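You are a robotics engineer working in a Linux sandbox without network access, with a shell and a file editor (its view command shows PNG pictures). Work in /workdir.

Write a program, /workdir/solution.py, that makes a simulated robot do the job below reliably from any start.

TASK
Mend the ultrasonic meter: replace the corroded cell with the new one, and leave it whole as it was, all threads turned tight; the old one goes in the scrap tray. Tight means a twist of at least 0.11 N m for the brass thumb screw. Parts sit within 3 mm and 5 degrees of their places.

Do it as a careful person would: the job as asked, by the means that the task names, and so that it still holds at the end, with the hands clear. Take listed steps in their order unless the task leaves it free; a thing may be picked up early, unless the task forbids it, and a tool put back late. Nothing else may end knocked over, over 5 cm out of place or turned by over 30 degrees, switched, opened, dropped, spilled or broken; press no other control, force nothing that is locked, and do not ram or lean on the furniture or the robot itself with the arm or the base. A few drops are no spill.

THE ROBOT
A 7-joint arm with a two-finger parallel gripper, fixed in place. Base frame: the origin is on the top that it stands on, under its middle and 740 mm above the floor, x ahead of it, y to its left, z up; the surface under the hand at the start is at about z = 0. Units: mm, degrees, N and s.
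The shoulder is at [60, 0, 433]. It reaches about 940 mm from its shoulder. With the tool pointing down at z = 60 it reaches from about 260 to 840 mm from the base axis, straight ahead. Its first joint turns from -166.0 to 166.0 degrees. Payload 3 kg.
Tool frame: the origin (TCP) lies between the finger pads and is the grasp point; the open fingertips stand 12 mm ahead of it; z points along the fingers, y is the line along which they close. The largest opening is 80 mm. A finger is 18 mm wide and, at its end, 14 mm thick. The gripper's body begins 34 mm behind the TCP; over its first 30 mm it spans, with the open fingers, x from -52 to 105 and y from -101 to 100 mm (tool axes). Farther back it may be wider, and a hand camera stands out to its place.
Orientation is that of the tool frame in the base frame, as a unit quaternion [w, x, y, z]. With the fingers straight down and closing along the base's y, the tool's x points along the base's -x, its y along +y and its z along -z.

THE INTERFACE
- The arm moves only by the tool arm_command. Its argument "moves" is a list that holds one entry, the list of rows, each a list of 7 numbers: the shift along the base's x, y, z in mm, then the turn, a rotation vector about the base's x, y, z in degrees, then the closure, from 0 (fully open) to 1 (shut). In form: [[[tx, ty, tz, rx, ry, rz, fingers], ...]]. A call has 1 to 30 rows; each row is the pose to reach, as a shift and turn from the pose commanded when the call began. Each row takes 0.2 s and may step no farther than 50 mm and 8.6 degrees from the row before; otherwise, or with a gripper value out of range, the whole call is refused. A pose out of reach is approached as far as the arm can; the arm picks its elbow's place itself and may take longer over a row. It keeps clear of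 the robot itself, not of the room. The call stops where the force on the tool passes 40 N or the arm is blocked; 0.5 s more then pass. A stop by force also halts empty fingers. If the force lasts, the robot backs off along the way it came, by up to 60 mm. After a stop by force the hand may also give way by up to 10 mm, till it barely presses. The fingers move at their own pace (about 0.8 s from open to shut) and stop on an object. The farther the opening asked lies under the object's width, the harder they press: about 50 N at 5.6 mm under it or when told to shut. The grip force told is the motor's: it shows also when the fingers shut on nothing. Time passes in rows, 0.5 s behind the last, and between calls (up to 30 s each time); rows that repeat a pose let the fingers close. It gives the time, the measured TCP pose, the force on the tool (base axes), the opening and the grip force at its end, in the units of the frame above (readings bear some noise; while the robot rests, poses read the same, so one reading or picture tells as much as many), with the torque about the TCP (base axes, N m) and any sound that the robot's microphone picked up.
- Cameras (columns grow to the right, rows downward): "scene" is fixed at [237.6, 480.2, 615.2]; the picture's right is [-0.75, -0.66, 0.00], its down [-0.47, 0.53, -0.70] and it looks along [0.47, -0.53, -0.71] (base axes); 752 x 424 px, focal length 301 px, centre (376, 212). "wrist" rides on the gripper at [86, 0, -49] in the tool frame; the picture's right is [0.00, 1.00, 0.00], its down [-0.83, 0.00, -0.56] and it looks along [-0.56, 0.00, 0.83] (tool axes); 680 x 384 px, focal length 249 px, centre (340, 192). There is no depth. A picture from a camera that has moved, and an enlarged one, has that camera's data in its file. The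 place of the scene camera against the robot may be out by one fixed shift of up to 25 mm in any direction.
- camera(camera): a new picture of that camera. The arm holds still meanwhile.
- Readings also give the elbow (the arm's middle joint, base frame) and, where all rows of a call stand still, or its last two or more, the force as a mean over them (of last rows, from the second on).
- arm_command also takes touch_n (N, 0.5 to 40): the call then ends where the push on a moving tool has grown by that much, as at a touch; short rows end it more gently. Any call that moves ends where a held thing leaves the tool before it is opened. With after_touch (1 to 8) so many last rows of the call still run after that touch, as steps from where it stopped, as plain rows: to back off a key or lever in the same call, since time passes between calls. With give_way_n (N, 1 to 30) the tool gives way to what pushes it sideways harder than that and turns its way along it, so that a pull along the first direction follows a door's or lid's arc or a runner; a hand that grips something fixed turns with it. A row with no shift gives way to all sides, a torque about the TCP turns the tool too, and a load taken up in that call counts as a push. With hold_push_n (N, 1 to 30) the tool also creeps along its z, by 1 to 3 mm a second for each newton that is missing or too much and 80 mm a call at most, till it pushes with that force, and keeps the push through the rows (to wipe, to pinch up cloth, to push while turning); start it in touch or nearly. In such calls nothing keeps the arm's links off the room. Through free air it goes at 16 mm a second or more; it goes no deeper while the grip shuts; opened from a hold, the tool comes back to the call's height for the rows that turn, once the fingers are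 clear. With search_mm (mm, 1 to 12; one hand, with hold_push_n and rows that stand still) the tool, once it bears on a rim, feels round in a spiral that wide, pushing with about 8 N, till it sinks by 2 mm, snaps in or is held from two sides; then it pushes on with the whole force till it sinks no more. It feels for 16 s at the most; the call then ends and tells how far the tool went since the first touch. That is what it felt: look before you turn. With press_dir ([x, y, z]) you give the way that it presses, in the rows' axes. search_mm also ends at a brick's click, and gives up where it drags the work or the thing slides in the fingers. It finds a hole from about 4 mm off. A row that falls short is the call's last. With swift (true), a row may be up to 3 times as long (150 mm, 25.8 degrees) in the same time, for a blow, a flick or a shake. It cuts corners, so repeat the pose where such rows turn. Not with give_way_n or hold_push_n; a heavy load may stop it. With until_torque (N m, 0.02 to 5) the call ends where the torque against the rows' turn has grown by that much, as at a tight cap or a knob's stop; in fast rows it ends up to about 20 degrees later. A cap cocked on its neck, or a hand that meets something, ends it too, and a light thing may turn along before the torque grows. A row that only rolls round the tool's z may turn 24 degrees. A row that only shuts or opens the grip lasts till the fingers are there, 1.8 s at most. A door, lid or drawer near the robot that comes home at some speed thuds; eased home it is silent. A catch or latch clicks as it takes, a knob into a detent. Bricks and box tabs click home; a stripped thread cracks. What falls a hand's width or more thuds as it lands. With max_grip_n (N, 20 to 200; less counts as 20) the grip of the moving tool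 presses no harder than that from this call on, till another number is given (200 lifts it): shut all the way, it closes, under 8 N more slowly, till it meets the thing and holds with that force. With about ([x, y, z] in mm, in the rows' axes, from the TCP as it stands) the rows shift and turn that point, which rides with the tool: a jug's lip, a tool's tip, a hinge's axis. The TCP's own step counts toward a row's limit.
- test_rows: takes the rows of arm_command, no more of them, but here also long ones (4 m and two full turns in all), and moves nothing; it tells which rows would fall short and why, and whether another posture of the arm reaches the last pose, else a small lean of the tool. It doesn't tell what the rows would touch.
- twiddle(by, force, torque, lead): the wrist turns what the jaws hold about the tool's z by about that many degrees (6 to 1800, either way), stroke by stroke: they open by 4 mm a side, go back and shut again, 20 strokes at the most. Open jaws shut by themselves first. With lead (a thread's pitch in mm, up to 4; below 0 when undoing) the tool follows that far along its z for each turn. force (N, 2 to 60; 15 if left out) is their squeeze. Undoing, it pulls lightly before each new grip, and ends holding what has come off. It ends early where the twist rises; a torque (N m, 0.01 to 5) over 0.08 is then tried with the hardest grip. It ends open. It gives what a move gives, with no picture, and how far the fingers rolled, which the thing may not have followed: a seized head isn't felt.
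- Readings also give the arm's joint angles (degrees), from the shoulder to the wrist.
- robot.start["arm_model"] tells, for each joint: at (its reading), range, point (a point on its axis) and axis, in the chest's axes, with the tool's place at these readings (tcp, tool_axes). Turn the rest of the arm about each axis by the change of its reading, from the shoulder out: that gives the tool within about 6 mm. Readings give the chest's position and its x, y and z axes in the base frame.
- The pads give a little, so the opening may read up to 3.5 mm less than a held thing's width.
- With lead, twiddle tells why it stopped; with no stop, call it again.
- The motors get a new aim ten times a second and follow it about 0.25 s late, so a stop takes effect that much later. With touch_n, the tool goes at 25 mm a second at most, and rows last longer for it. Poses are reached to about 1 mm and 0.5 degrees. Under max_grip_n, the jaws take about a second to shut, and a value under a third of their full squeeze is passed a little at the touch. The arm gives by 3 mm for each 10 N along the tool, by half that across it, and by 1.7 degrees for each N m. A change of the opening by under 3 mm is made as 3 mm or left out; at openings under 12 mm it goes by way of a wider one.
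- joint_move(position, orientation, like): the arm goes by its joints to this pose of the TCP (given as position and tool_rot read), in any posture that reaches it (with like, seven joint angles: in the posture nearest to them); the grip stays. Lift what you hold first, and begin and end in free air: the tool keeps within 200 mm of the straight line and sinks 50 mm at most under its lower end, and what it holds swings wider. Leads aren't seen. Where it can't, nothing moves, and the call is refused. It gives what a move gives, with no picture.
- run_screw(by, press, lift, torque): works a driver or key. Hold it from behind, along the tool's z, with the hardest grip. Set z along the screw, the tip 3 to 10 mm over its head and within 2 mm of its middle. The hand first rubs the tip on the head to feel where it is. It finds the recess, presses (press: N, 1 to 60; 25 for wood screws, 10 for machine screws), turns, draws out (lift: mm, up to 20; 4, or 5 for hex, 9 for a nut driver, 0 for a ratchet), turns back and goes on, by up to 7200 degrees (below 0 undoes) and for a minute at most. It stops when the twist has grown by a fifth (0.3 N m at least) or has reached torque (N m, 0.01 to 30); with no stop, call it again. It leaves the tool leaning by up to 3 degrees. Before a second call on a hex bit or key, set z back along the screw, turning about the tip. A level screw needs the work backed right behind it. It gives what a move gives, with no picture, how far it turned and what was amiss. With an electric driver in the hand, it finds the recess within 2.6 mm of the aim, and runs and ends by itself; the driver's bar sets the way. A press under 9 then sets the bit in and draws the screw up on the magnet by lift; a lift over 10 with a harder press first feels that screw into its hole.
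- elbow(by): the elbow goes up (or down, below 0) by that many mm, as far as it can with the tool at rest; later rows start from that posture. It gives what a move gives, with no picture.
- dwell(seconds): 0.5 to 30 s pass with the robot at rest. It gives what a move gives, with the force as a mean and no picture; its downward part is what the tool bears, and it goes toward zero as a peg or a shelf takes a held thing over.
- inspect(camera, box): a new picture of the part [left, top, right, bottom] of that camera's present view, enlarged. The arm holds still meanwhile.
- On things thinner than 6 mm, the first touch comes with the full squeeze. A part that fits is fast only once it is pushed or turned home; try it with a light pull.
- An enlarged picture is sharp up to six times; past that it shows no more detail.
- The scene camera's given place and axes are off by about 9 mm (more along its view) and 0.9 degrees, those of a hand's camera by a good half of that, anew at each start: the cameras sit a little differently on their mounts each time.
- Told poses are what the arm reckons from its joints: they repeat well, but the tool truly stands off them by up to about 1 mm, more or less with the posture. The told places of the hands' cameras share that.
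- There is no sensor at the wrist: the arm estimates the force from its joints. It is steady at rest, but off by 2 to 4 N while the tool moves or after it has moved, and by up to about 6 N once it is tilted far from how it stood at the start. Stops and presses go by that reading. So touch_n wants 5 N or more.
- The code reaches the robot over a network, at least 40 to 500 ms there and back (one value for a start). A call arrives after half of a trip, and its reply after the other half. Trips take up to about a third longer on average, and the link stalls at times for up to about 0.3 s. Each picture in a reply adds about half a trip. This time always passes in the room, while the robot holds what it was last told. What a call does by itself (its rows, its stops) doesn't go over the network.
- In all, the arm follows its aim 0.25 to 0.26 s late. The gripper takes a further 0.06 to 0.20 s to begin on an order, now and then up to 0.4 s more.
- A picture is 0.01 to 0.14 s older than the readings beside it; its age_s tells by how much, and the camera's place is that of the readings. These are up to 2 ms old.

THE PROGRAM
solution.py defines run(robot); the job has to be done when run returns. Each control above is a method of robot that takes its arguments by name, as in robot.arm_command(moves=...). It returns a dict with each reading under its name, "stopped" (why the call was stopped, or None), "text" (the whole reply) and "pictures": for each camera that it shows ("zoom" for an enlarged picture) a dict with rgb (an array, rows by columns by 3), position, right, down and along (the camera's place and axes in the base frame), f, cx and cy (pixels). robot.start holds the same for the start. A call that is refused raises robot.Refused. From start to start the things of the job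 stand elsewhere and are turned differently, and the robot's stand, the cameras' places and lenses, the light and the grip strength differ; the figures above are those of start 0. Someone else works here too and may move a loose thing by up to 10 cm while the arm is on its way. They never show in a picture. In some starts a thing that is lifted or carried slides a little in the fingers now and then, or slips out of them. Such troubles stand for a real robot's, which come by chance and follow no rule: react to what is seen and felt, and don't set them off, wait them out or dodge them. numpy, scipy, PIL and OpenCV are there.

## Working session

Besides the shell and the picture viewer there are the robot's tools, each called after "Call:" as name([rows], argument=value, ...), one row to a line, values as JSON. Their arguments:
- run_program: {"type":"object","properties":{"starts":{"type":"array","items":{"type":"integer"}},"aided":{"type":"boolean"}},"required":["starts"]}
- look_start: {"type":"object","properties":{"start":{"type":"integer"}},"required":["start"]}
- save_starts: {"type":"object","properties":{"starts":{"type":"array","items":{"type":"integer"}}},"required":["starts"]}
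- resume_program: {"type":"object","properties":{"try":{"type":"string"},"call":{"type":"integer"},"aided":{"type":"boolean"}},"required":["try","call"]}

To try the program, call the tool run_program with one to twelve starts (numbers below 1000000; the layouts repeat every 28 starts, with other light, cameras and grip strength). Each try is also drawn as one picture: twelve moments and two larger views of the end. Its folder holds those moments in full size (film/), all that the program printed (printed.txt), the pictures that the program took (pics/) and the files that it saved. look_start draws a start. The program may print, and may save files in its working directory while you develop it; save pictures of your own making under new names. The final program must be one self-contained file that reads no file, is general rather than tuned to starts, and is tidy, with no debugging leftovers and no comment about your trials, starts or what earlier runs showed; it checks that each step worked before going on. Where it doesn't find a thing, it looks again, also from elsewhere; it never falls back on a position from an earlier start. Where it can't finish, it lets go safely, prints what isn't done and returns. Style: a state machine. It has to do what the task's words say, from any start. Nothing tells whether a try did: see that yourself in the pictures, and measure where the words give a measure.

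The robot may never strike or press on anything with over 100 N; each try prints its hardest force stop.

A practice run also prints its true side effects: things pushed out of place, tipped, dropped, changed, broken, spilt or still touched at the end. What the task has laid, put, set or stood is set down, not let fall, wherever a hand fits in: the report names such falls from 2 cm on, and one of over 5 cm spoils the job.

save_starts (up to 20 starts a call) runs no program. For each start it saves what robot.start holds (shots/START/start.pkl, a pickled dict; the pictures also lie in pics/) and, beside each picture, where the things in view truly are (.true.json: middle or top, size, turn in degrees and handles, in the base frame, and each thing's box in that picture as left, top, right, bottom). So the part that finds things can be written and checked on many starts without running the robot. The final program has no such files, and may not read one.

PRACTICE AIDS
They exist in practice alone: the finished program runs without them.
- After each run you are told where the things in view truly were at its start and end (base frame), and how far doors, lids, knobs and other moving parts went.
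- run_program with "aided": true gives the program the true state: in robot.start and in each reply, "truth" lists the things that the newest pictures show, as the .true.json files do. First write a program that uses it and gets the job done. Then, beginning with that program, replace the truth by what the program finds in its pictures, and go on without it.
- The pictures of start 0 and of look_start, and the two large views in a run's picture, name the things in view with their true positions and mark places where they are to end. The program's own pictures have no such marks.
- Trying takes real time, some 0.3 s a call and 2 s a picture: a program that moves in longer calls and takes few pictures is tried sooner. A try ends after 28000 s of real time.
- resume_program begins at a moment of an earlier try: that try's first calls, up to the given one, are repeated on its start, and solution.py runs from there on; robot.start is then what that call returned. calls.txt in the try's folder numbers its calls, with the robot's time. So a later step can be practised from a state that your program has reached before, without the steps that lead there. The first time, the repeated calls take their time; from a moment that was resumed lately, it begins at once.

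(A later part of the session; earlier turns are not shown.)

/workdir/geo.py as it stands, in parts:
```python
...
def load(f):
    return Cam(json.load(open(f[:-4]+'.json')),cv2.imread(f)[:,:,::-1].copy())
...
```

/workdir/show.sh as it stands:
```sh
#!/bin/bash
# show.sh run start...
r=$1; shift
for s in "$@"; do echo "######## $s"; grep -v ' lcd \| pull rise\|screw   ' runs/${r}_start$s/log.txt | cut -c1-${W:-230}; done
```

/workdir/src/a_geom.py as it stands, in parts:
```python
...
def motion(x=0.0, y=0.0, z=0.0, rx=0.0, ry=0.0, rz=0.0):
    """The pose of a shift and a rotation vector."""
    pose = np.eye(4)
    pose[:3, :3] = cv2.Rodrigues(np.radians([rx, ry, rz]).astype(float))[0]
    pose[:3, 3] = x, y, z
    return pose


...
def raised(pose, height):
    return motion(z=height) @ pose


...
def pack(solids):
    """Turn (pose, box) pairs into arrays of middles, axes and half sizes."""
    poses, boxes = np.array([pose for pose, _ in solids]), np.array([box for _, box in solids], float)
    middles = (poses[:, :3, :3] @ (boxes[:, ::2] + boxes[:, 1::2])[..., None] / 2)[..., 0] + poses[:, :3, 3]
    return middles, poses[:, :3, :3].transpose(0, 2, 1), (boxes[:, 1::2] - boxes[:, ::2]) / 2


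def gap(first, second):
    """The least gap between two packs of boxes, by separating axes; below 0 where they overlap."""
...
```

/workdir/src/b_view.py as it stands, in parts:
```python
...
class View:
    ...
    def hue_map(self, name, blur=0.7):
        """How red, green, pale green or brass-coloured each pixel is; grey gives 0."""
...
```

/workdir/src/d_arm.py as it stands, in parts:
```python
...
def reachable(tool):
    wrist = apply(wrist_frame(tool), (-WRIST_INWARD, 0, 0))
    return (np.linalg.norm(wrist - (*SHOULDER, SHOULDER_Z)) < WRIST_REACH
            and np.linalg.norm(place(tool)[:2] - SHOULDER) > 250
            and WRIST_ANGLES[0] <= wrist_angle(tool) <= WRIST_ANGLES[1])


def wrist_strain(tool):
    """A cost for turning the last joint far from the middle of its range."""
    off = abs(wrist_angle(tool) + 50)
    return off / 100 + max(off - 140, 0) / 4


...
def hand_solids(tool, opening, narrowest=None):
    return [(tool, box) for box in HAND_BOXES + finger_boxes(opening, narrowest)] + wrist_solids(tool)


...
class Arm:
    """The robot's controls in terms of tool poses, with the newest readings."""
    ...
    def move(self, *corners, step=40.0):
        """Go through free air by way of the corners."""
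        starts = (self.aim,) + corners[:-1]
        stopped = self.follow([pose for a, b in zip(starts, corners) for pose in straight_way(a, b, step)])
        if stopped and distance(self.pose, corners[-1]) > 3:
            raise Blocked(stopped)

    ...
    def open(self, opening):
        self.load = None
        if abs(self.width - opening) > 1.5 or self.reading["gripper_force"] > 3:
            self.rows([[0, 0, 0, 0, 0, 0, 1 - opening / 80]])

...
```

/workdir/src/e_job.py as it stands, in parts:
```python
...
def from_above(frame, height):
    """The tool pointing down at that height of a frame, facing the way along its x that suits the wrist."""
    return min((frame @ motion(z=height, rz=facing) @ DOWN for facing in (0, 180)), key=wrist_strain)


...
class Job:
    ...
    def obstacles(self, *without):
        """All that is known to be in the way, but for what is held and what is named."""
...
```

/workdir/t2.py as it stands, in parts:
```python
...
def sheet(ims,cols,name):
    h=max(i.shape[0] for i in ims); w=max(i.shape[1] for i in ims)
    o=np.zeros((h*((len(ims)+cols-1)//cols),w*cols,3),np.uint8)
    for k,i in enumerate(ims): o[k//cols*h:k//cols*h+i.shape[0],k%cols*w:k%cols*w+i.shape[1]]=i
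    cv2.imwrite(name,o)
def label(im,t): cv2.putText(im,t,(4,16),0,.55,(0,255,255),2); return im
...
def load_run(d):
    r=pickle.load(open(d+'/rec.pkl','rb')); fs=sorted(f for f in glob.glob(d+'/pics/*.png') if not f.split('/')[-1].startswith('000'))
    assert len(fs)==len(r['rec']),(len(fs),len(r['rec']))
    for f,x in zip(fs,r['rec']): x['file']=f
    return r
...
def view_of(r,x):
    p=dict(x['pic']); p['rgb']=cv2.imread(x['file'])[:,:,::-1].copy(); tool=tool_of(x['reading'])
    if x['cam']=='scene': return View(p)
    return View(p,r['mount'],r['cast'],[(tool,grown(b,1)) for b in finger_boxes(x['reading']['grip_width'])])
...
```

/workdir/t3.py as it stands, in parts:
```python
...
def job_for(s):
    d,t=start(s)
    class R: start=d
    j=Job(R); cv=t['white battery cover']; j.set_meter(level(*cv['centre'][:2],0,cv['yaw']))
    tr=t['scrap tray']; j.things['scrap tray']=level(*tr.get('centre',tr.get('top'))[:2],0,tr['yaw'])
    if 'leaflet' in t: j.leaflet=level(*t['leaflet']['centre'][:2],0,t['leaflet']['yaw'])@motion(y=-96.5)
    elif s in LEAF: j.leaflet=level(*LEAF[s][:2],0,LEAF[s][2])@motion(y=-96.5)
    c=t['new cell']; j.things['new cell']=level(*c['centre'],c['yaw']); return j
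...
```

```bash
cd /workdir && W=220 ./show.sh 023 23 | sed -n '1,90p'; cat t2.py t3.py t8.py
```

```text
######## 23
   0.0 == locate_meter (call 0)
   6.8 == survey (call 5)
  31.7 calibrated strain=0.48 mount=[-3.58, -5.35, -0.71, -0.61, 0.09, -0.51] meter=(489.7 342.7 0.0 y-179.9 p0.0 r0.0)   TRUE ery cover [490.0, 342.0, 92.0] y180.0 t0
  31.7 survey leaflet=(377.9 194.2 0.0 y-169.9 p0.0 r0.0) tray=(553.0 439.4 0.0 y170.0 p-0.0 r-0.0) new=(289.8 459.9 10.1 y-83.3 p2.0 r-0.0)   TRUE new cell [290.0, 459.0, 9.0] y-85.0 t0 | crap tray [556.0, 439.0, 15.0] 
  31.7 == undo_screw (call 21)
 108.5 screw state=loose   TRUE umb screw [534.0, 342.0, 97.0] y-180.0 t0 | umb screw [446.0, 342.0, 101.0] y11.0 t0
 109.5 == undo_screw (call 49)
 183.0 screw state=loose   TRUE umb screw [534.0, 342.0, 101.0] y15.0 t0 | umb screw [446.0, 342.0, 101.0] y11.0 t0
 183.9 == fetch_cover (call 77)
 186.9 seen cover=(489.9 342.7 77.9 y-180.0 p0.1 r0.2) share=0.99   TRUE ery cover [490.0, 342.0, 92.0] y-180.0 t0
 194.7 == park_cover (call 85)
 198.8 held cover=(690.0 343.6 21.1 y-179.8 p0.2 r-0.4) guess=(689.9 342.9 22.3 y-179.8 p0.3 r-0.2)   TRUE ery cover [690.0, 343.0, 36.0] y-180.0 t0
 203.7 parked cover=(690.8 343.8 -0.7 y-179.8 p-0.1 r-0.0)   TRUE ery cover [691.0, 343.0, 14.0] y-180.0 t0
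 203.7 == pull_old_cell (call 91)
 212.6 == bin_old_cell (call 96)
 216.9 seen tray=(555.1 440.2 0.0 y170.4 p0.0 r-0.0)   TRUE crap tray [556.0, 439.0, 15.0] y170.0 t0
     #100 arm_command t222.3 p[555.1, 440.4, 21.3] F[0.5, 0.0, 1.6] w16.7 g38.5 J7 -74 stopped in row 11: the force on the tool changed by as much as was ask 
 225.2 == check_tray (call 102)
 226.3 binned old=(555.1 440.4 17.8 y-69.5 p0.1 r0.2)   TRUE oded cell [555.0, 440.0, 13.0] y-69.0 t0
 226.3 == fetch_cell (call 104)
 228.7 rough cell=(288.7 459.3 9.9 y-82.3 p2.1 r-0.0) cost=4.50   TRUE new cell [290.0, 459.0, 9.0] y-85.0 t0
 231.9 fine cell=(289.2 459.1 9.8 y-84.5 p0.4 r0.0) share=0.98 cost=4.50 tool=(289.2 459.1 14.3 y-84.5 p0.4 r0.0) opening=34 width=18.00   TRUE new cell [290.0, 459.0, 9.0] y-85.0 t0
 238.3 == insert_cell (call 113)
 242.6 held cell=(489.1 388.2 124.3 y-179.5 p-0.8 r0.0) guess=(489.0 387.4 124.8 y-179.7 p-0.2 r0.0)   TRUE new cell [489.0, 387.0, 125.0] y-180.0 t1
 242.6 == lay_cell_down (call 115)
 250.0 == fetch_cell (call 119)
 251.4 rough cell=(427.9 483.3 13.7 y-179.7 p-1.3 r0.0) cost=4.50   TRUE new cell [429.0, 482.0, 9.0] y180.0 t0
 258.7 fine cell=(429.2 482.6 9.0 y179.7 p0.1 r0.0) share=0.85 cost=4.50 tool=(429.2 482.6 13.5 y-0.3 p-0.1 r0.0) opening=34 width=18.00   TRUE new cell [429.0, 482.0, 9.0] y180.0 t0
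 265.1 == insert_cell (call 129)
 268.1 held cell=(489.4 388.3 125.6 y179.9 p-0.7 r0.0) guess=(489.5 387.7 125.0 y179.8 p-0.3 r-0.0)   TRUE new cell [489.0, 388.0, 126.0] y180.0 t1
 268.1 == lay_cell_down (call 131)
 275.7 == fetch_cell (call 135)
 277.1 rough cell=(428.8 482.2 11.2 y178.5 p-1.0 r0.0) cost=4.50   TRUE new cell [429.0, 482.0, 9.0] y180.0 t0
 279.6 fine cell=(428.4 482.5 9.0 y-179.8 p1.1 r0.0) share=0.91 cost=4.50 tool=(428.5 482.5 13.5 y0.2 p-1.1 r0.0) opening=34 width=18.00   TRUE new cell [429.0, 482.0, 9.0] y180.0 t0
 285.8 == insert_cell (call 144)
 288.8 held cell=(490.5 388.0 124.8 y179.7 p-1.3 r-0.2) guess=(489.6 387.6 125.2 y179.7 p0.0 r-0.2)   TRUE new cell [490.0, 387.0, 125.0] y180.0 t2
 288.8 == lay_cell_down (call 146)
     #148 arm_command t294.2 p[428.6, 482.2, 15.1] F[1.0, -0.4, 0.2] w16.7 g38.7 J7 -120 stopped in row 6: the force on the tool changed by as much as was aske 
 296.1 == fetch_cell (call 150)
 297.5 rough cell=(429.3 482.0 11.2 y178.5 p-1.0 r0.0) cost=4.50   TRUE new cell [430.0, 482.0, 9.0] y-180.0 t0
 300.1 == fetch_cell (call 155)
 301.7 rough cell=(352.0 535.2 10.4 y177.6 p-0.6 r0.0) cost=4.50   TRUE new cell [353.0, 535.0, 9.0] y179.0 t136
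 303.2 fine cell=(351.6 536.3 9.0 y179.3 p1.7 r0.0) share=0.95 cost=4.50 tool=(351.8 536.3 13.5 y-0.7 p-1.7 r0.0) opening=34 width=18.00   TRUE new cell [353.0, 535.0, 9.0] y179.0 t136
 309.4 == insert_cell (call 163)
 313.4 held cell=(490.1 388.5 125.7 y179.9 p-2.2 r0.1) guess=(489.6 387.9 125.0 y179.7 p-0.1 r0.1)   TRUE new cell [490.0, 388.0, 125.0] y180.0 t136
 313.4 == lay_cell_down (call 165)
     #167 arm_command t319.0 p[429.0, 482.3, 13.3] F[0.0, 0.3, 1.4] w16.7 g38.9 J7 -120 stopped in row 6: the force on the tool changed by as much as was aske 
 320.9 == fetch_cell (call 169)
 322.3 rough cell=(429.2 482.2 11.3 y178.4 p-0.9 r0.0) cost=4.50   TRUE new cell [429.0, 482.0, 9.0] y-180.0 t135
 324.9 fine cell=(428.8 483.0 9.0 y-179.6 p0.9 r0.0) share=0.92 cost=4.50 tool=(428.8 483.0 13.5 y0.4 p-0.9 r0.0) opening=34 width=18.00   TRUE new cell [429.0, 482.0, 9.0] y-180.0 t135
 331.0 == insert_cell (call 178)
 334.0 held cell=(490.2 388.1 125.6 y180.0 p-0.9 r0.3) guess=(490.1 387.6 125.7 y-180.0 p-0.1 r0.3)   TRUE new cell [490.0, 387.0, 126.0] y-180.0 t134
 334.0 == lay_cell_down (call 180)
 341.4 == fetch_cell (call 184)
 342.8 rough cell=(430.0 482.6 11.5 y178.8 p-1.3 r0.0) cost=4.50   TRUE new cell [430.0, 482.0, 9.0] y180.0 t135
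 345.4 fine cell=(429.3 483.4 9.0 y-179.8 p0.8 r0.0) share=0.93 cost=4.50 tool=(429.4 483.4 13.5 y0.2 p-0.8 r0.0) opening=34 width=18.00   TRUE new cell [430.0, 482.0, 9.0] y180.0 t135
 351.7 == insert_cell (call 193)
 354.7 held cell=(489.6 387.5 126.0 y-179.8 p-0.4 r-0.1) guess=(489.6 387.2 124.9 y180.0 p-0.2 r-0.1)   TRUE new cell [489.0, 387.0, 126.0] y-180.0 t135
 354.7 == lay_cell_down (call 195)
 362.1 == fetch_cell (call 199)
 363.5 rough cell=(429.3 482.9 11.1 y178.7 p-1.3 r0.0) cost=4.50   TRUE new cell [429.0, 482.0, 9.0] y-180.0 t135
 366.0 fine cell=(428.9 483.4 9.0 y-179.6 p0.7 r0.0) share=0.93 cost=4.50 tool=(429.0 483.4 13.5 y0.4 p-0.7 r0.0) opening=34 width=18.00   TRUE new cell [429.0, 482.0, 9.0] y-180.0 t135
 372.4 == insert_cell (call 208)
 375.5 held cell=(489.2 388.1 125.0 y-179.6 p-0.3 r0.1) guess=(489.4 387.7 124.6 y180.0 p0.1 r0.1)   TRUE new cell [489.0, 387.0, 125.0] y-180.0 t135
 375.5 == lay_cell_down (call 210)
     #212 arm_command t381.1 p[429.4, 482.0, 13.2] F[-0.7, -1.6, 0.5] w16.7 g39.1 J7 -118 stopped in row 7: the force on the tool changed by as much as was aske 
 383.1 == fetch_cell (call 214)
 384.5 rough cell=(429.1 482.1 11.0 y179.0 p-1.4 r0.0) cost=4.50   TRUE new cell [429.0, 482.0, 9.0] y-180.0 t135
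 387.1 fine cell=(428.5 482.5 9.0 y-179.5 p1.6 r0.0) share=0.96 cost=4.50 tool=(428.6 482.5 13.5 y0.5 p-1.6 r0.0) opening=34 width=18.00   TRUE new cell [429.0, 482.0, 9.0] y-180.0 t135
 393.0 == insert_cell (call 223)
 396.0 held cell=(491.4 388.1 126.1 y180.0 p-2.0 r0.1) guess=(490.1 387.7 125.4 y-179.9 p0.0 r0.1)   TRUE new cell [491.0, 387.0, 126.0] y180.0 t134
 396.0 == lay_cell_down (call 225)
 403.5 == fetch_cell (call 229)
 404.9 rough cell=(429.4 482.1 11.6 y178.4 p-0.2 r0.0) cost=4.50   TRUE new cell [429.0, 482.0, 9.0] y-180.0 t135
 407.4 fine cell=(428.7 482.7 9.0 y-179.6 p0.6 r0.0) share=0.93 cost=4.50 tool=(428.7 482.7 13.5 y0.4 p-0.6 r0.0) opening=34 width=18.00   TRUE new cell [429.0, 482.0, 9.0] y-180.0 t135
 413.8 == insert_cell (call 238)
 416.8 held cell=(489.7 388.4 124.8 y-179.9 p-0.3 r0.2) guess=(489.6 387.9 124.7 y180.0 p0.2 r0.2)   TRUE new cell [490.0, 388.0, 125.0] y-180.0 t134
 416.8 end meter=(489.7 342.7 0.0 y-179.9 p0.0 r0.0)   TRUE ery cover [691.0, 343.0, 14.0] y-180.0 t0
import time,pickle,json,glob,sys
exec(''.join(open(f'src/{n}.py').read() for n in ('a_geom','b_view','c_find','d_arm')))
def fmt(v):
    return 'None' if v is None else '(%.1f %.1f %.1f y%.1f p%.1f r%.1f)' % (*v[:3, 3], yaw_of(v), np.degrees(np.arcsin(v[2, 0])), np.degrees(np.arcsin(v[2, 1])))
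def pic(f):
    p=json.load(open(f[:-4]+'.json')); p['rgb']=cv2.imread(f)[:,:,::-1].copy(); return p
def draw(view,outline,pose,im=None,col=(0,0,255)):
    im=view.rgb[:,:,::-1].copy() if im is None else im
    if pose is not None:
        p,_=outline(view,pose)
        for u in view.project(apply(pose,p)): cv2.circle(im,(int(round(u[0]*8)),int(round(u[1]*8))),10,col,-1,cv2.LINE_AA,3)
    return im
def sheet(ims,cols,name):
    h=max(i.shape[0] for i in ims); w=max(i.shape[1] for i in ims)
    o=np.zeros((h*((len(ims)+cols-1)//cols),w*cols,3),np.uint8)
    for k,i in enumerate(ims): o[k//cols*h:k//cols*h+i.shape[0],k%cols*w:k%cols*w+i.shape[1]]=i
    cv2.imwrite(name,o)
def label(im,t): cv2.putText(im,t,(4,16),0,.55,(0,255,255),2); return im
if __name__=='__x__':
    e=np.array([2.78,-2.79,-6.75,-0.3,-0.29,-0.29]); meter=level(540.3,192.2,0,179.6)
    d=pickle.load(open('shots/0/start.pkl','rb'))
    class R: start=d
    arm=Arm(R); cast=colour_cast(d['pictures']['wrist']['rgb'])
    def view(f,w):
        p=pic(f); tool=told_pose(p)@inverse(arm.mount)
        return View(p,e,cast,[(tool,grown(b,1)) for b in finger_boxes(w)]),tool
    ims=[]
    for f,w in (('runs/011_start0/pics/142_zoom.png',30),('runs/011_start0/pics/168_wrist.png',56),('runs/008_start0/pics/077_zoom.png',60),('runs/011_start0/pics/172_wrist.png',26)):
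        v,tool=view(f,w); t=time.time(); c=find_cell(v,'green',meter,None)
        c2,sh=fit_outline([v],cell_outline,c,(3,3,2,.01,4,5),(2,1)) if c is not None else (None,0)
        print(f,fmt(c),fmt(c2),sh,time.time()-t); ims.append(draw(v,cell_outline,c2))
    for f,w in (('runs/011_start0/pics/142_zoom.png',30),('runs/008_start0/pics/072_wrist.png',60),('runs/008_start0/pics/075_zoom.png',60),('runs/011_start0/pics/168_wrist.png',56)):
        v,tool=view(f,w); t=time.time(); c=find_cover(v,meter); print(f,fmt(c),time.time()-t); ims.append(draw(v,cover_outline,c))
    for f in ('runs/011_start0/pics/148_zoom.png','runs/011_start0/pics/152_zoom.png','runs/011_start0/pics/164_zoom.png'):
        v,tool=view(f,44.4); t=time.time(); c=fit_held_cover(v,tool@DOWN@motion(z=-23)); print(f,fmt(tool),fmt(c),time.time()-t); ims.append(draw(v,cover_outline,c))
    v,tool=view('runs/009_start0/pics/096_zoom.png',16.6); c=fit_held_cell(v,'brass',tool@DOWN@motion(z=-3)); print(fmt(tool),fmt(c)); ims.append(draw(v,cell_outline,c))
    v,tool=view('runs/009_start0/pics/104_wrist.png',40); print(fmt(find_tray(v)))
    sheet(ims,3,'pics/t.png')
def load_run(d):
    r=pickle.load(open(d+'/rec.pkl','rb')); fs=sorted(f for f in glob.glob(d+'/pics/*.png') if not f.split('/')[-1].startswith('000'))
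    assert len(fs)==len(r['rec']),(len(fs),len(r['rec']))
    for f,x in zip(fs,r['rec']): x['file']=f
    return r
def tool_of(reading):
    w,x,y,z=reading['tool_rot']; p=np.eye(4); p[:3,:3]=Rotation.from_quat([x,y,z,w]).as_matrix(); p[:3,3]=reading['position']; return p
def view_of(r,x):
    p=dict(x['pic']); p['rgb']=cv2.imread(x['file'])[:,:,::-1].copy(); tool=tool_of(x['reading'])
    if x['cam']=='scene': return View(p)
    return View(p,r['mount'],r['cast'],[(tool,grown(b,1)) for b in finger_boxes(x['reading']['grip_width'])])
def true_of(x,name):
    for t in x['truth'] or []:
        if name in t['name'] and 'centre' in t: return t
def wire(view,pose,box,im,col=(0,255,0)):
    c=view.project(apply(pose,corners_of(box)))
    for i in range(8):
        for b in (1,2,4):
            if not i&b: cv2.line(im,tuple(int(round(v*8)) for v in c[i]),tuple(int(round(v*8)) for v in c[i|b]),col,1,cv2.LINE_AA,3)
    return im
from t2 import *
exec(open('src/e_job.py').read())
from geo import start
import os
LEAF={2:(508,-28,-172),3:(439,-116,-175),5:(507,-43,-177),9:(448,-46,-177)}
def job_for(s):
    d,t=start(s)
    class R: start=d
    j=Job(R); cv=t['white battery cover']; j.set_meter(level(*cv['centre'][:2],0,cv['yaw']))
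    tr=t['scrap tray']; j.things['scrap tray']=level(*tr.get('centre',tr.get('top'))[:2],0,tr['yaw'])
    if 'leaflet' in t: j.leaflet=level(*t['leaflet']['centre'][:2],0,t['leaflet']['yaw'])@motion(y=-96.5)
    elif s in LEAF: j.leaflet=level(*LEAF[s][:2],0,LEAF[s][2])@motion(y=-96.5)
    c=t['new cell']; j.things['new cell']=level(*c['centre'],c['yaw']); return j
def put(arm,g,w):
    q=Rotation.from_matrix(g[:3,:3]).as_quat(); arm.reading=dict(arm.reading,position=place(g),grip_width=w,tool_rot=[q[3],*q[:3]])
def prepared(s):
    j=job_for(s); arm=j.arm
    g=from_above(j.cover_home,23); arm.load=Load('cover',45,inverse(g)@j.cover_home); put(arm,g,45)
    j.things['cover']=j.free_spot((0,),0,58)@arm.load.pose
    g=from_above(j.seat,3.5); arm.load=Load('old cell',18,inverse(g)@j.seat); put(arm,g,17)
    dr=j.plan_drop(); j.things['old cell']=dr@arm.load.pose; arm.load=None
    return j,dr
if __name__=='__main__':
  for s in range(28):
    t0=time.time(); j,dr=prepared(s); T=j.things
    o=f'{s:2d} park {np.round(place(inverse(j.meter)@T["cover"])[:2])} drop {fmt(inverse(T["scrap tray"])@T["old cell"])[:-7]} w{wrist_angle(dr):.0f}'
    g=j.plan_cell_grasp('new cell')
    if g: o+=f' cost {g.cost} op {g.opening} w{g.width} {j.suits_holder(g.in_hand,g.width,j.obstacles("new cell"))} {fmt(g.tool@DOWN)} wrist {wrist_angle(T["new cell"]@g.tool):.0f}/{wrist_angle(j.seat@inverse(g.in_hand)):.0f}'
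    print(o,'%.1fs'%(time.time()-t0))
from t2 import *
# t8.py run start states... : contact sheet of the pictures of those states
r=load_run('runs/%s_start%s'%(sys.argv[1],sys.argv[2])); ims=[]
for x in r['rec']:
    if x['state'] in sys.argv[4:]: ims.append(label(cv2.imread(x['file']),x['state']+' '+x['file'].split('/')[-1]))
a,b=map(int,sys.argv[3].split(':')); sheet([cv2.resize(i,None,fx=.75,fy=.75,interpolation=cv2.INTER_AREA) for i in ims[a:b]],3,'pics/t.png'); print(len(ims))
```

```bash
cd /workdir && cat > /tmp/chk.py <<'E'
import sys; sys.path.insert(0,'/workdir')
from t3 import *
r=pickle.load(open('runs/023_start23/rec.pkl','rb'))
j=job_for(23); j.meter=r['meter']; j.leaflet=r['leaflet']; j.things=r['things']
ob=j.obstacles('new cell')
for dy in (0,0.3,0.6,0.9,-0.9):
    tool=from_above(j.seat,4.5)@motion(y=dy)
    print(dy, gap(pack(hand_solids(tool,25,18)),ob), wrist_strain(tool), reachable(tool))
E
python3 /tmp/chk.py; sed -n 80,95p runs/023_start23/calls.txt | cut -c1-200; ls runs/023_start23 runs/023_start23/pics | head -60
```

```text
0 1.5000000000000036 0.8846997961863019 True
0.3 1.8000000000000291 0.8849445840739372 True
0.6 2.0999999999999943 0.8851892057309079 True
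0.9 2.40000000000002 0.8854336612373936 True
-0.9 0.5999999999999872 0.8839644343396276 True
80 187.0 s inspect
81 188.1 s arm_command
82 190.0 s arm_command
83 191.7 s arm_command
84 193.3 s arm_command
85 194.7 s arm_command
86 198.8 s arm_command
87 198.9 s inspect
88 199.9 s arm_command
89 201.5 s arm_command
90 202.5 s arm_command
91 203.7 s arm_command
92 204.8 s arm_command
93 207.2 s arm_command
94 209.4 s arm_command
95 210.4 s arm_command
runs/023_start23:
calls.txt
film
film.png
log.txt
pics
printed.txt
rec.pkl
solution.py

runs/023_start23/pics:
000_scene.json
000_scene.png
000_wrist.json
000_wrist.png
003_wrist.json
003_wrist.png
006_wrist.json
006_wrist.png
008_wrist.json
008_wrist.png
011_wrist.json
011_wrist.png
013_wrist.json
013_wrist.png
016_zoom.json
016_zoom.png
018_zoom.json
018_zoom.png
021_zoom.json
021_zoom.png
023_zoom.json
023_zoom.png
026_zoom.json
026_zoom.png
104_zoom.json
104_zoom.png
112_zoom.json
112_zoom.png
125_wrist.json
125_wrist.png
132_zoom.json
132_zoom.png
134_wrist.json
134_wrist.png
137_zoom.json
137_zoom.png
144_zoom.json
144_zoom.png
151_wrist.json
151_wrist.png
155_zoom.json
155_zoom.png
162_zoom.json
162_zoom.png
169_wrist.json
169_wrist.png
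172_zoom.json
172_zoom.png
178_zoom.json
```

```bash
cd /workdir && for s in 20 27; do W=200 ./show.sh 023 $s | grep -A3 'calibrated\|== park_cover' | cut -c1-200; done; sed -n 84,90p runs/023_start20/calls.txt
```

```text
  32.7 calibrated strain=0.48 mount=[-0.48, 1.94, -7.56, -0.44, -0.28, -0.19] meter=(539.4 242.3 -0.0 y-180.0 p0.0 r0.0)   TRUE ery cover [540.0, 242.0, 92.0] y180.0 t0
  32.7 survey leaflet=(515.6 -19.1 -0.0 y178.0 p0.0 r0.0) tray=(766.6 121.7 0.0 y-179.7 p-0.0 r0.0) new=(408.9 43.5 13.4 y0.3 p7.9 r-0.4)   TRUE new cell [408.0, 41.0, 9.0] y-4.0 t0 | crap tray [770.0
  32.7 == undo_screw (call 21)
 110.2 screw state=loose   TRUE umb screw [584.0, 242.0, 97.0] y-180.0 t0 | umb screw [496.0, 242.0, 101.0] y15.0 t0
--
 198.2 == park_cover (call 85)
 201.9 held cover=(538.9 382.8 21.6 y180.0 p-0.0 r-0.0) guess=(539.3 382.3 21.8 y179.8 p0.1 r0.1)   TRUE ery cover [539.0, 382.0, 36.0] y180.0 t0
 206.9 parked cover=(539.1 382.8 -0.3 y180.0 p-0.0 r-0.0)   TRUE ery cover [540.0, 382.0, 14.0] y180.0 t0
 206.9 == pull_old_cell (call 91)
  32.2 calibrated strain=0.35 mount=[-2.62, 0.5, 6.07, -0.51, 0.33, 0.43] meter=(540.3 243.0 0.0 y-179.9 p0.0 r0.0)   TRUE ery cover [540.0, 242.0, 92.0] y180.0 t0
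  32.2 survey leaflet=(580.9 14.6 0.0 y-173.9 p0.0 r0.0) tray=(767.1 123.4 0.0 y179.9 p-0.0 r0.0) new=(385.3 217.2 8.2 y100.5 p-5.9 r0.2)   TRUE new cell [386.0, 216.0, 12.0] y95.0 t7 | crap tray [770
  32.2 == undo_screw (call 21)
 111.8 screw state=loose   TRUE umb screw [584.0, 242.0, 97.0] y-180.0 t0 | umb screw [496.0, 242.0, 101.0] y14.0 t0
--
 201.5 == park_cover (call 85)
 205.2 held cover=(540.0 383.8 22.1 y-179.3 p0.2 r-0.5) guess=(540.0 383.0 22.3 y-179.7 p-0.0 r-0.2)   TRUE ery cover [540.0, 382.0, 37.0] y-180.0 t0
 210.2 parked cover=(540.2 384.7 -0.2 y-179.1 p0.2 r-0.1)   TRUE ery cover [540.0, 383.0, 14.0] y-180.0 t0
 210.2 == pull_old_cell (call 91)
84 196.8 s arm_command
85 198.2 s arm_command
86 201.9 s arm_command
87 202.1 s inspect
88 203.2 s arm_command
89 204.7 s arm_command
90 205.7 s arm_command
```

```bash
cd /workdir && cat > x_drop.py <<'E'
def run(robot):
    import random, os
    rnd=random.Random(os.urandom(8))
    arm=Arm.__new__(Arm); arm.robot=robot; arm.reading=robot.start; arm.aim=arm.pose; arm.closure=1.0; arm.load=None
    arm.move(raised(arm.pose,7))
    k=rnd.choice([1,2,3,4,5])
    off=rnd.uniform(0,20)
    rows=[[0,off+20*i,0,0,0,0,1.0 if i<k-1 else 1-49/80] for i in range(0,7)]
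    arm.rows(rows+rows[-1:])
    arm.open(70); arm.move(raised(arm.pose,80)@motion(x=-40))
    d=robot.camera(camera='wrist')
    print('k',k,'off %.0f'%off, arm.reading.get('sound'))
E
cat src/a_geom.py src/b_view.py src/c_find.py src/d_arm.py x_drop.py > solution.py
```

```text
(no output)
```

Call:
resume_program(try="023_start20", call=85)

```text
start 20: the program ran to its end; ended at 204 s after 5 calls; force stops 0; side effects: none; picture: runs/024_start20/film.png
truly, at the start (base frame, mm): white battery cover middle [540.0, 242.0, 92.0], turned 180.0 degrees; new cell middle [408.0, 41.0, 9.0], turned -4.0 degrees; brass thumb screw middle [584.0, 242.0, 97.0], turned -180.0 degrees; brass thumb screw middle [496.0, 242.0, 97.0], turned -180.0 degrees; scrap tray top [770.0, 120.0, 4.0], turned 0.0 degrees; leaflet middle [514.0, -116.0, 133.0], turned 177.0 degrees
truly, at the end (base frame, mm): white battery cover middle [559.0, 334.0, 23.0], turned -139.0 degrees; new cell middle [408.0, 41.0, 9.0], turned -4.0 degrees; brass thumb screw middle [547.0, 364.0, 9.0], turned -80.0 degrees; brass thumb screw middle [559.0, 429.0, 9.0], turned -37.0 degrees; corroded cell middle [540.0, 242.0, 91.0], turned 180.0 degrees; scrap tray top [770.0, 120.0, 4.0], turned 0.0 degrees; scrap tray middle [770.0, 120.0, 15.0], turned 180.0 degrees
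k 3 off 11 None
```

Call:
resume_program(try="023_start20", call=85)

```text
start 20: the program ran to its end; ended at 204 s after 5 calls; force stops 0; side effects: none; picture: runs/025_start20/film.png
truly, at the start (base frame, mm): white battery cover middle [540.0, 242.0, 92.0], turned 180.0 degrees; new cell middle [408.0, 41.0, 9.0], turned -4.0 degrees; brass thumb screw middle [584.0, 242.0, 97.0], turned -180.0 degrees; brass thumb screw middle [496.0, 242.0, 97.0], turned -180.0 degrees; scrap tray top [770.0, 120.0, 4.0], turned 0.0 degrees; leaflet middle [514.0, -116.0, 133.0], turned 177.0 degrees
truly, at the end (base frame, mm): white battery cover middle [545.0, 366.0, 26.0], turned 166.0 degrees; new cell middle [408.0, 41.0, 9.0], turned -4.0 degrees; brass thumb screw middle [586.0, 350.0, 21.0], turned -21.0 degrees; brass thumb screw middle [500.0, 369.0, 21.0], turned -42.0 degrees; corroded cell middle [540.0, 242.0, 91.0], turned 180.0 degrees; scrap tray top [770.0, 120.0, 4.0], turned 0.0 degrees; scrap tray middle [770.0, 120.0, 15.0], turned 180.0 degrees
k 2 off 2 None
```

Call:
resume_program(try="023_start20", call=85)

```text
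start 20: the program ran to its end; ended at 204 s after 5 calls; force stops 0; side effects: none; picture: runs/026_start20/film.png
truly, at the start (base frame, mm): white battery cover middle [540.0, 242.0, 92.0], turned 180.0 degrees; new cell middle [408.0, 41.0, 9.0], turned -4.0 degrees; brass thumb screw middle [584.0, 242.0, 97.0], turned -180.0 degrees; brass thumb screw middle [496.0, 242.0, 97.0], turned -180.0 degrees; scrap tray top [770.0, 120.0, 4.0], turned 0.0 degrees; leaflet middle [514.0, -116.0, 133.0], turned 177.0 degrees
truly, at the end (base frame, mm): white battery cover middle [527.0, 411.0, 23.0], turned -155.0 degrees; new cell middle [408.0, 41.0, 9.0], turned -4.0 degrees; brass thumb screw middle [583.0, 378.0, 9.0], turned -168.0 degrees; brass thumb screw middle [491.0, 384.0, 22.0], turned 20.0 degrees; corroded cell middle [540.0, 242.0, 91.0], turned 180.0 degrees; scrap tray top [770.0, 120.0, 4.0], turned 0.0 degrees; scrap tray middle [770.0, 120.0, 15.0], turned 180.0 degrees
k 2 off 2 None
```

Call:
resume_program(try="023_start20", call=85)

```text
start 20: the program ran to its end; ended at 204 s after 5 calls; force stops 0; side effects: none; picture: runs/027_start20/film.png
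truly, at the start (base frame, mm): white battery cover middle [540.0, 242.0, 92.0], turned 180.0 degrees; new cell middle [408.0, 41.0, 9.0], turned -4.0 degrees; brass thumb screw middle [584.0, 242.0, 97.0], turned -180.0 degrees; brass thumb screw middle [496.0, 242.0, 97.0], turned -180.0 degrees; scrap tray top [770.0, 120.0, 4.0], turned 0.0 degrees; leaflet middle [514.0, -116.0, 133.0], turned 177.0 degrees
truly, at the end (base frame, mm): white battery cover middle [540.0, 242.0, 92.0], turned -180.0 degrees; new cell middle [408.0, 41.0, 9.0], turned -4.0 degrees; brass thumb screw middle [584.0, 242.0, 101.0], turned 22.0 degrees; brass thumb screw middle [496.0, 242.0, 101.0], turned -7.0 degrees; scrap tray top [770.0, 120.0, 4.0], turned 0.0 degrees; scrap tray middle [770.0, 120.0, 15.0], turned 180.0 degrees
k 1 off 16 None
```

Call:
resume_program(try="023_start20", call=85)

```text
start 20: the program ran to its end; ended at 204 s after 5 calls; force stops 0; side effects: none; picture: runs/028_start20/film.png
truly, at the start (base frame, mm): white battery cover middle [540.0, 242.0, 92.0], turned 180.0 degrees; new cell middle [408.0, 41.0, 9.0], turned -4.0 degrees; brass thumb screw middle [584.0, 242.0, 97.0], turned -180.0 degrees; brass thumb screw middle [496.0, 242.0, 97.0], turned -180.0 degrees; scrap tray top [770.0, 120.0, 4.0], turned 0.0 degrees; leaflet middle [514.0, -116.0, 133.0], turned 177.0 degrees
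truly, at the end (base frame, mm): white battery cover middle [540.0, 331.0, 14.0], turned -180.0 degrees; new cell middle [408.0, 41.0, 9.0], turned -4.0 degrees; brass thumb screw middle [583.0, 332.0, 24.0], turned 16.0 degrees; brass thumb screw middle [496.0, 332.0, 24.0], turned 16.0 degrees; corroded cell middle [540.0, 242.0, 91.0], turned 180.0 degrees; scrap tray top [770.0, 120.0, 4.0], turned 0.0 degrees; scrap tray middle [770.0, 120.0, 15.0], turned 180.0 degrees
k 5 off 12 None
```

Call:
resume_program(try="023_start20", call=85)

```text
start 20: the program ran to its end; ended at 204 s after 5 calls; force stops 0; side effects: none; picture: runs/029_start20/film.png
truly, at the start (base frame, mm): white battery cover middle [540.0, 242.0, 92.0], turned 180.0 degrees; new cell middle [408.0, 41.0, 9.0], turned -4.0 degrees; brass thumb screw middle [584.0, 242.0, 97.0], turned -180.0 degrees; brass thumb screw middle [496.0, 242.0, 97.0], turned -180.0 degrees; scrap tray top [770.0, 120.0, 4.0], turned 0.0 degrees; leaflet middle [514.0, -116.0, 133.0], turned 177.0 degrees
truly, at the end (base frame, mm): white battery cover middle [540.0, 242.0, 92.0], turned -180.0 degrees; new cell middle [408.0, 41.0, 9.0], turned -4.0 degrees; brass thumb screw middle [584.0, 242.0, 101.0], turned 23.0 degrees; brass thumb screw middle [496.0, 242.0, 101.0], turned 14.0 degrees; scrap tray top [770.0, 120.0, 4.0], turned 0.0 degrees; scrap tray middle [770.0, 120.0, 15.0], turned 180.0 degrees
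k 2 off 5 None
```

Call:
resume_program(try="023_start20", call=85)

```text
start 20: the program ran to its end; ended at 204 s after 5 calls; force stops 0; side effects: none; picture: runs/030_start20/film.png
truly, at the start (base frame, mm): white battery cover middle [540.0, 242.0, 92.0], turned 180.0 degrees; new cell middle [408.0, 41.0, 9.0], turned -4.0 degrees; brass thumb screw middle [584.0, 242.0, 97.0], turned -180.0 degrees; brass thumb screw middle [496.0, 242.0, 97.0], turned -180.0 degrees; scrap tray top [770.0, 120.0, 4.0], turned 0.0 degrees; leaflet middle [514.0, -116.0, 133.0], turned 177.0 degrees
truly, at the end (base frame, mm): white battery cover middle [543.0, 322.0, 14.0], turned -166.0 degrees; new cell middle [408.0, 41.0, 9.0], turned -4.0 degrees; brass thumb screw middle [560.0, 283.0, 24.0], turned -172.0 degrees; brass thumb screw middle [499.0, 312.0, 24.0], turned 39.0 degrees; corroded cell middle [540.0, 242.0, 91.0], turned 180.0 degrees; scrap tray top [770.0, 120.0, 4.0], turned 0.0 degrees; scrap tray middle [770.0, 120.0, 15.0], turned 180.0 degrees
k 5 off 0 None
```

```bash
cd /workdir
python3 - <<'E'
from t2 import *
import glob
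fs=['runs/023_start20/pics/'+f for f in sorted(__import__('os').listdir('runs/023_start20/pics')) if f.endswith('.png')]
print(fs)
ims=[label(cv2.imread(f),f.split('/')[-1]) for f in fs if 'zoom' in f]
sheet([ims[i] for i in (0,1,3,5,9,-4)],2,'pics/t.png')
E
```

```text
['runs/023_start20/pics/000_scene.png', 'runs/023_start20/pics/000_wrist.png', 'runs/023_start20/pics/003_wrist.png', 'runs/023_start20/pics/006_wrist.png', 'runs/023_start20/pics/008_wrist.png', 'runs/023_start20/pics/011_wrist.png', 'runs/023_start20/pics/013_wrist.png', 'runs/023_start20/pics/016_zoom.png', 'runs/023_start20/pics/018_zoom.png', 'runs/023_start20/pics/021_zoom.png', 'runs/023_start20/pics/023_zoom.png', 'runs/023_start20/pics/026_zoom.png', 'runs/023_start20/pics/104_zoom.png', 'runs/023_start20/pics/112_zoom.png', 'runs/023_start20/pics/125_wrist.png', 'runs/023_start20/pics/131_zoom.png', 'runs/023_start20/pics/134_wrist.png', 'runs/023_start20/pics/137_zoom.png', 'runs/023_start20/pics/150_wrist.png', 'runs/023_start20/pics/153_zoom.png', 'runs/023_start20/pics/160_zoom.png', 'runs/023_start20/pics/162_zoom.png', 'runs/023_start20/pics/164_zoom.png', 'runs/023_start20/pics/176_zoom.png', 'runs/023_start20/pics/178_wrist.png', 'runs/023_start20/pics/180_zoom.png', 'runs/023_start20/pics/188_zoom.png', 'runs/023_start20/pics/190_zoom.png', 'runs/023_start20/pics/192_zoom.png', 'runs/023_start20/pics/197_zoom.png']
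```

View /workdir/pics/t.png

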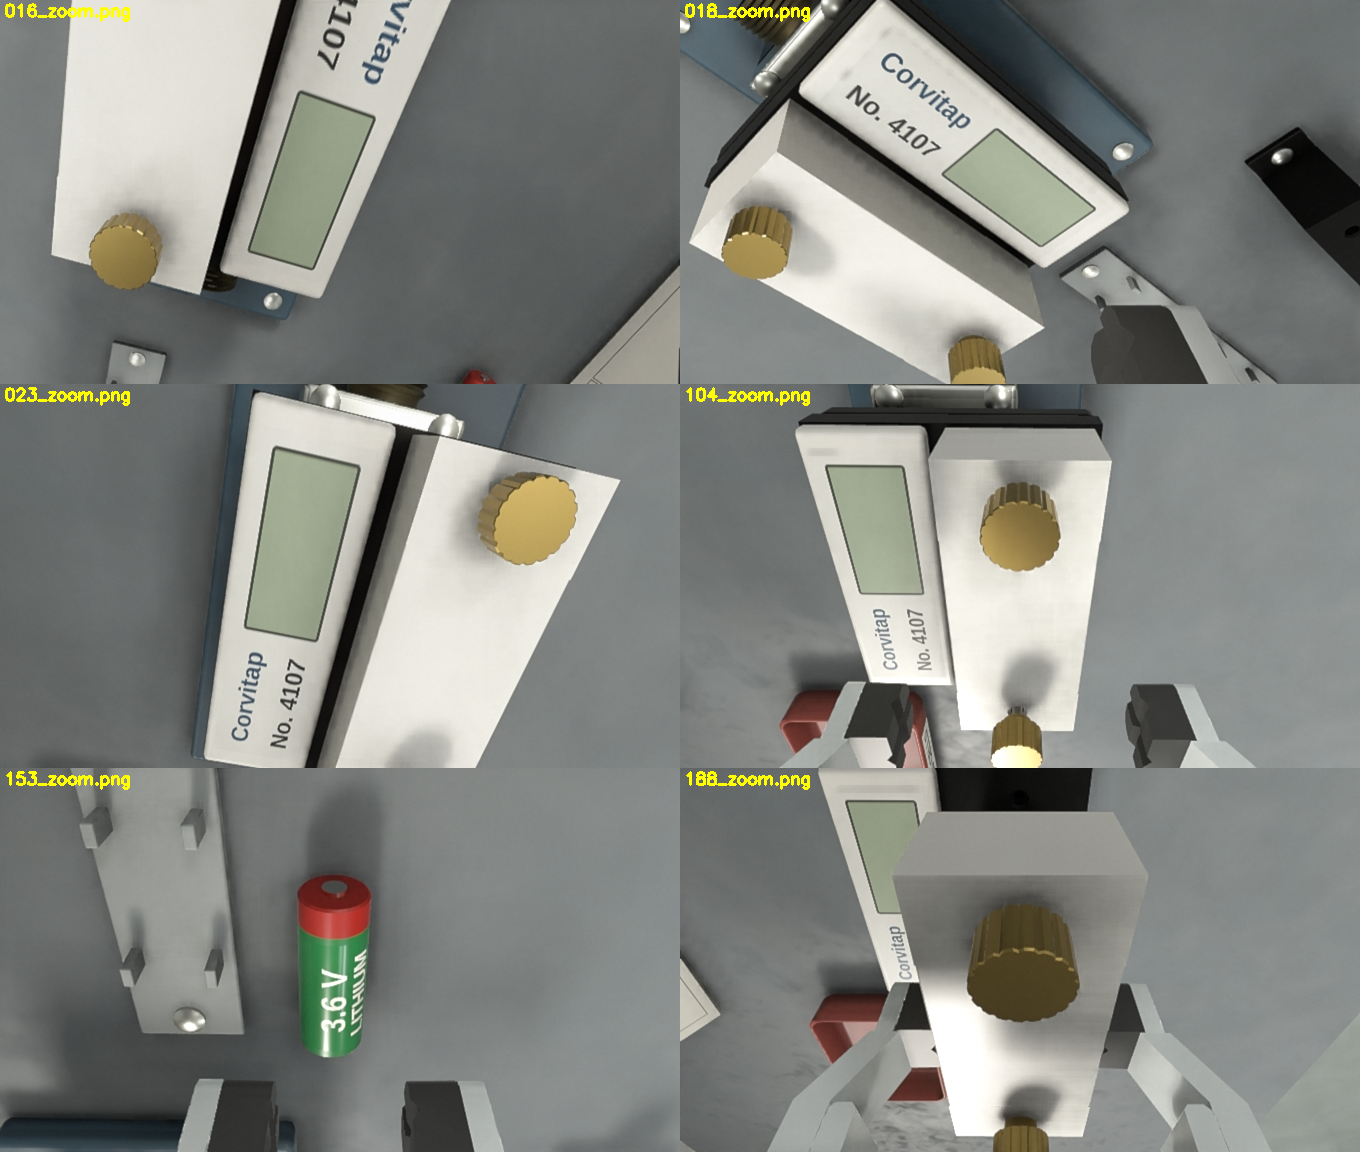

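```bash
cd /workdir && python3 - <<'E'
from t2 import *
ims=[]
for s in (7,20,27,17,23,18):
    r=load_run('runs/023_start%d'%s)
    x=[x for x in r['rec'] if x['state']=='check_tray'][0]
    v=view_of(r,x); im=v.rgb[:,:,::-1].copy()
    h=v.hue_map('brass'); m=np.zeros_like(im); m[h>0.04]=(255,0,0); m[h>0.06]=(0,255,255); m[v.hue_map('red')>0.12]=(0,0,255)
    ims+=[label(im,str(s)),m]
sheet([cv2.resize(i,None,fx=.6,fy=.6,interpolation=cv2.INTER_AREA) for i in ims],4,'pics/t.png')
E
```

```text
(no output)
```

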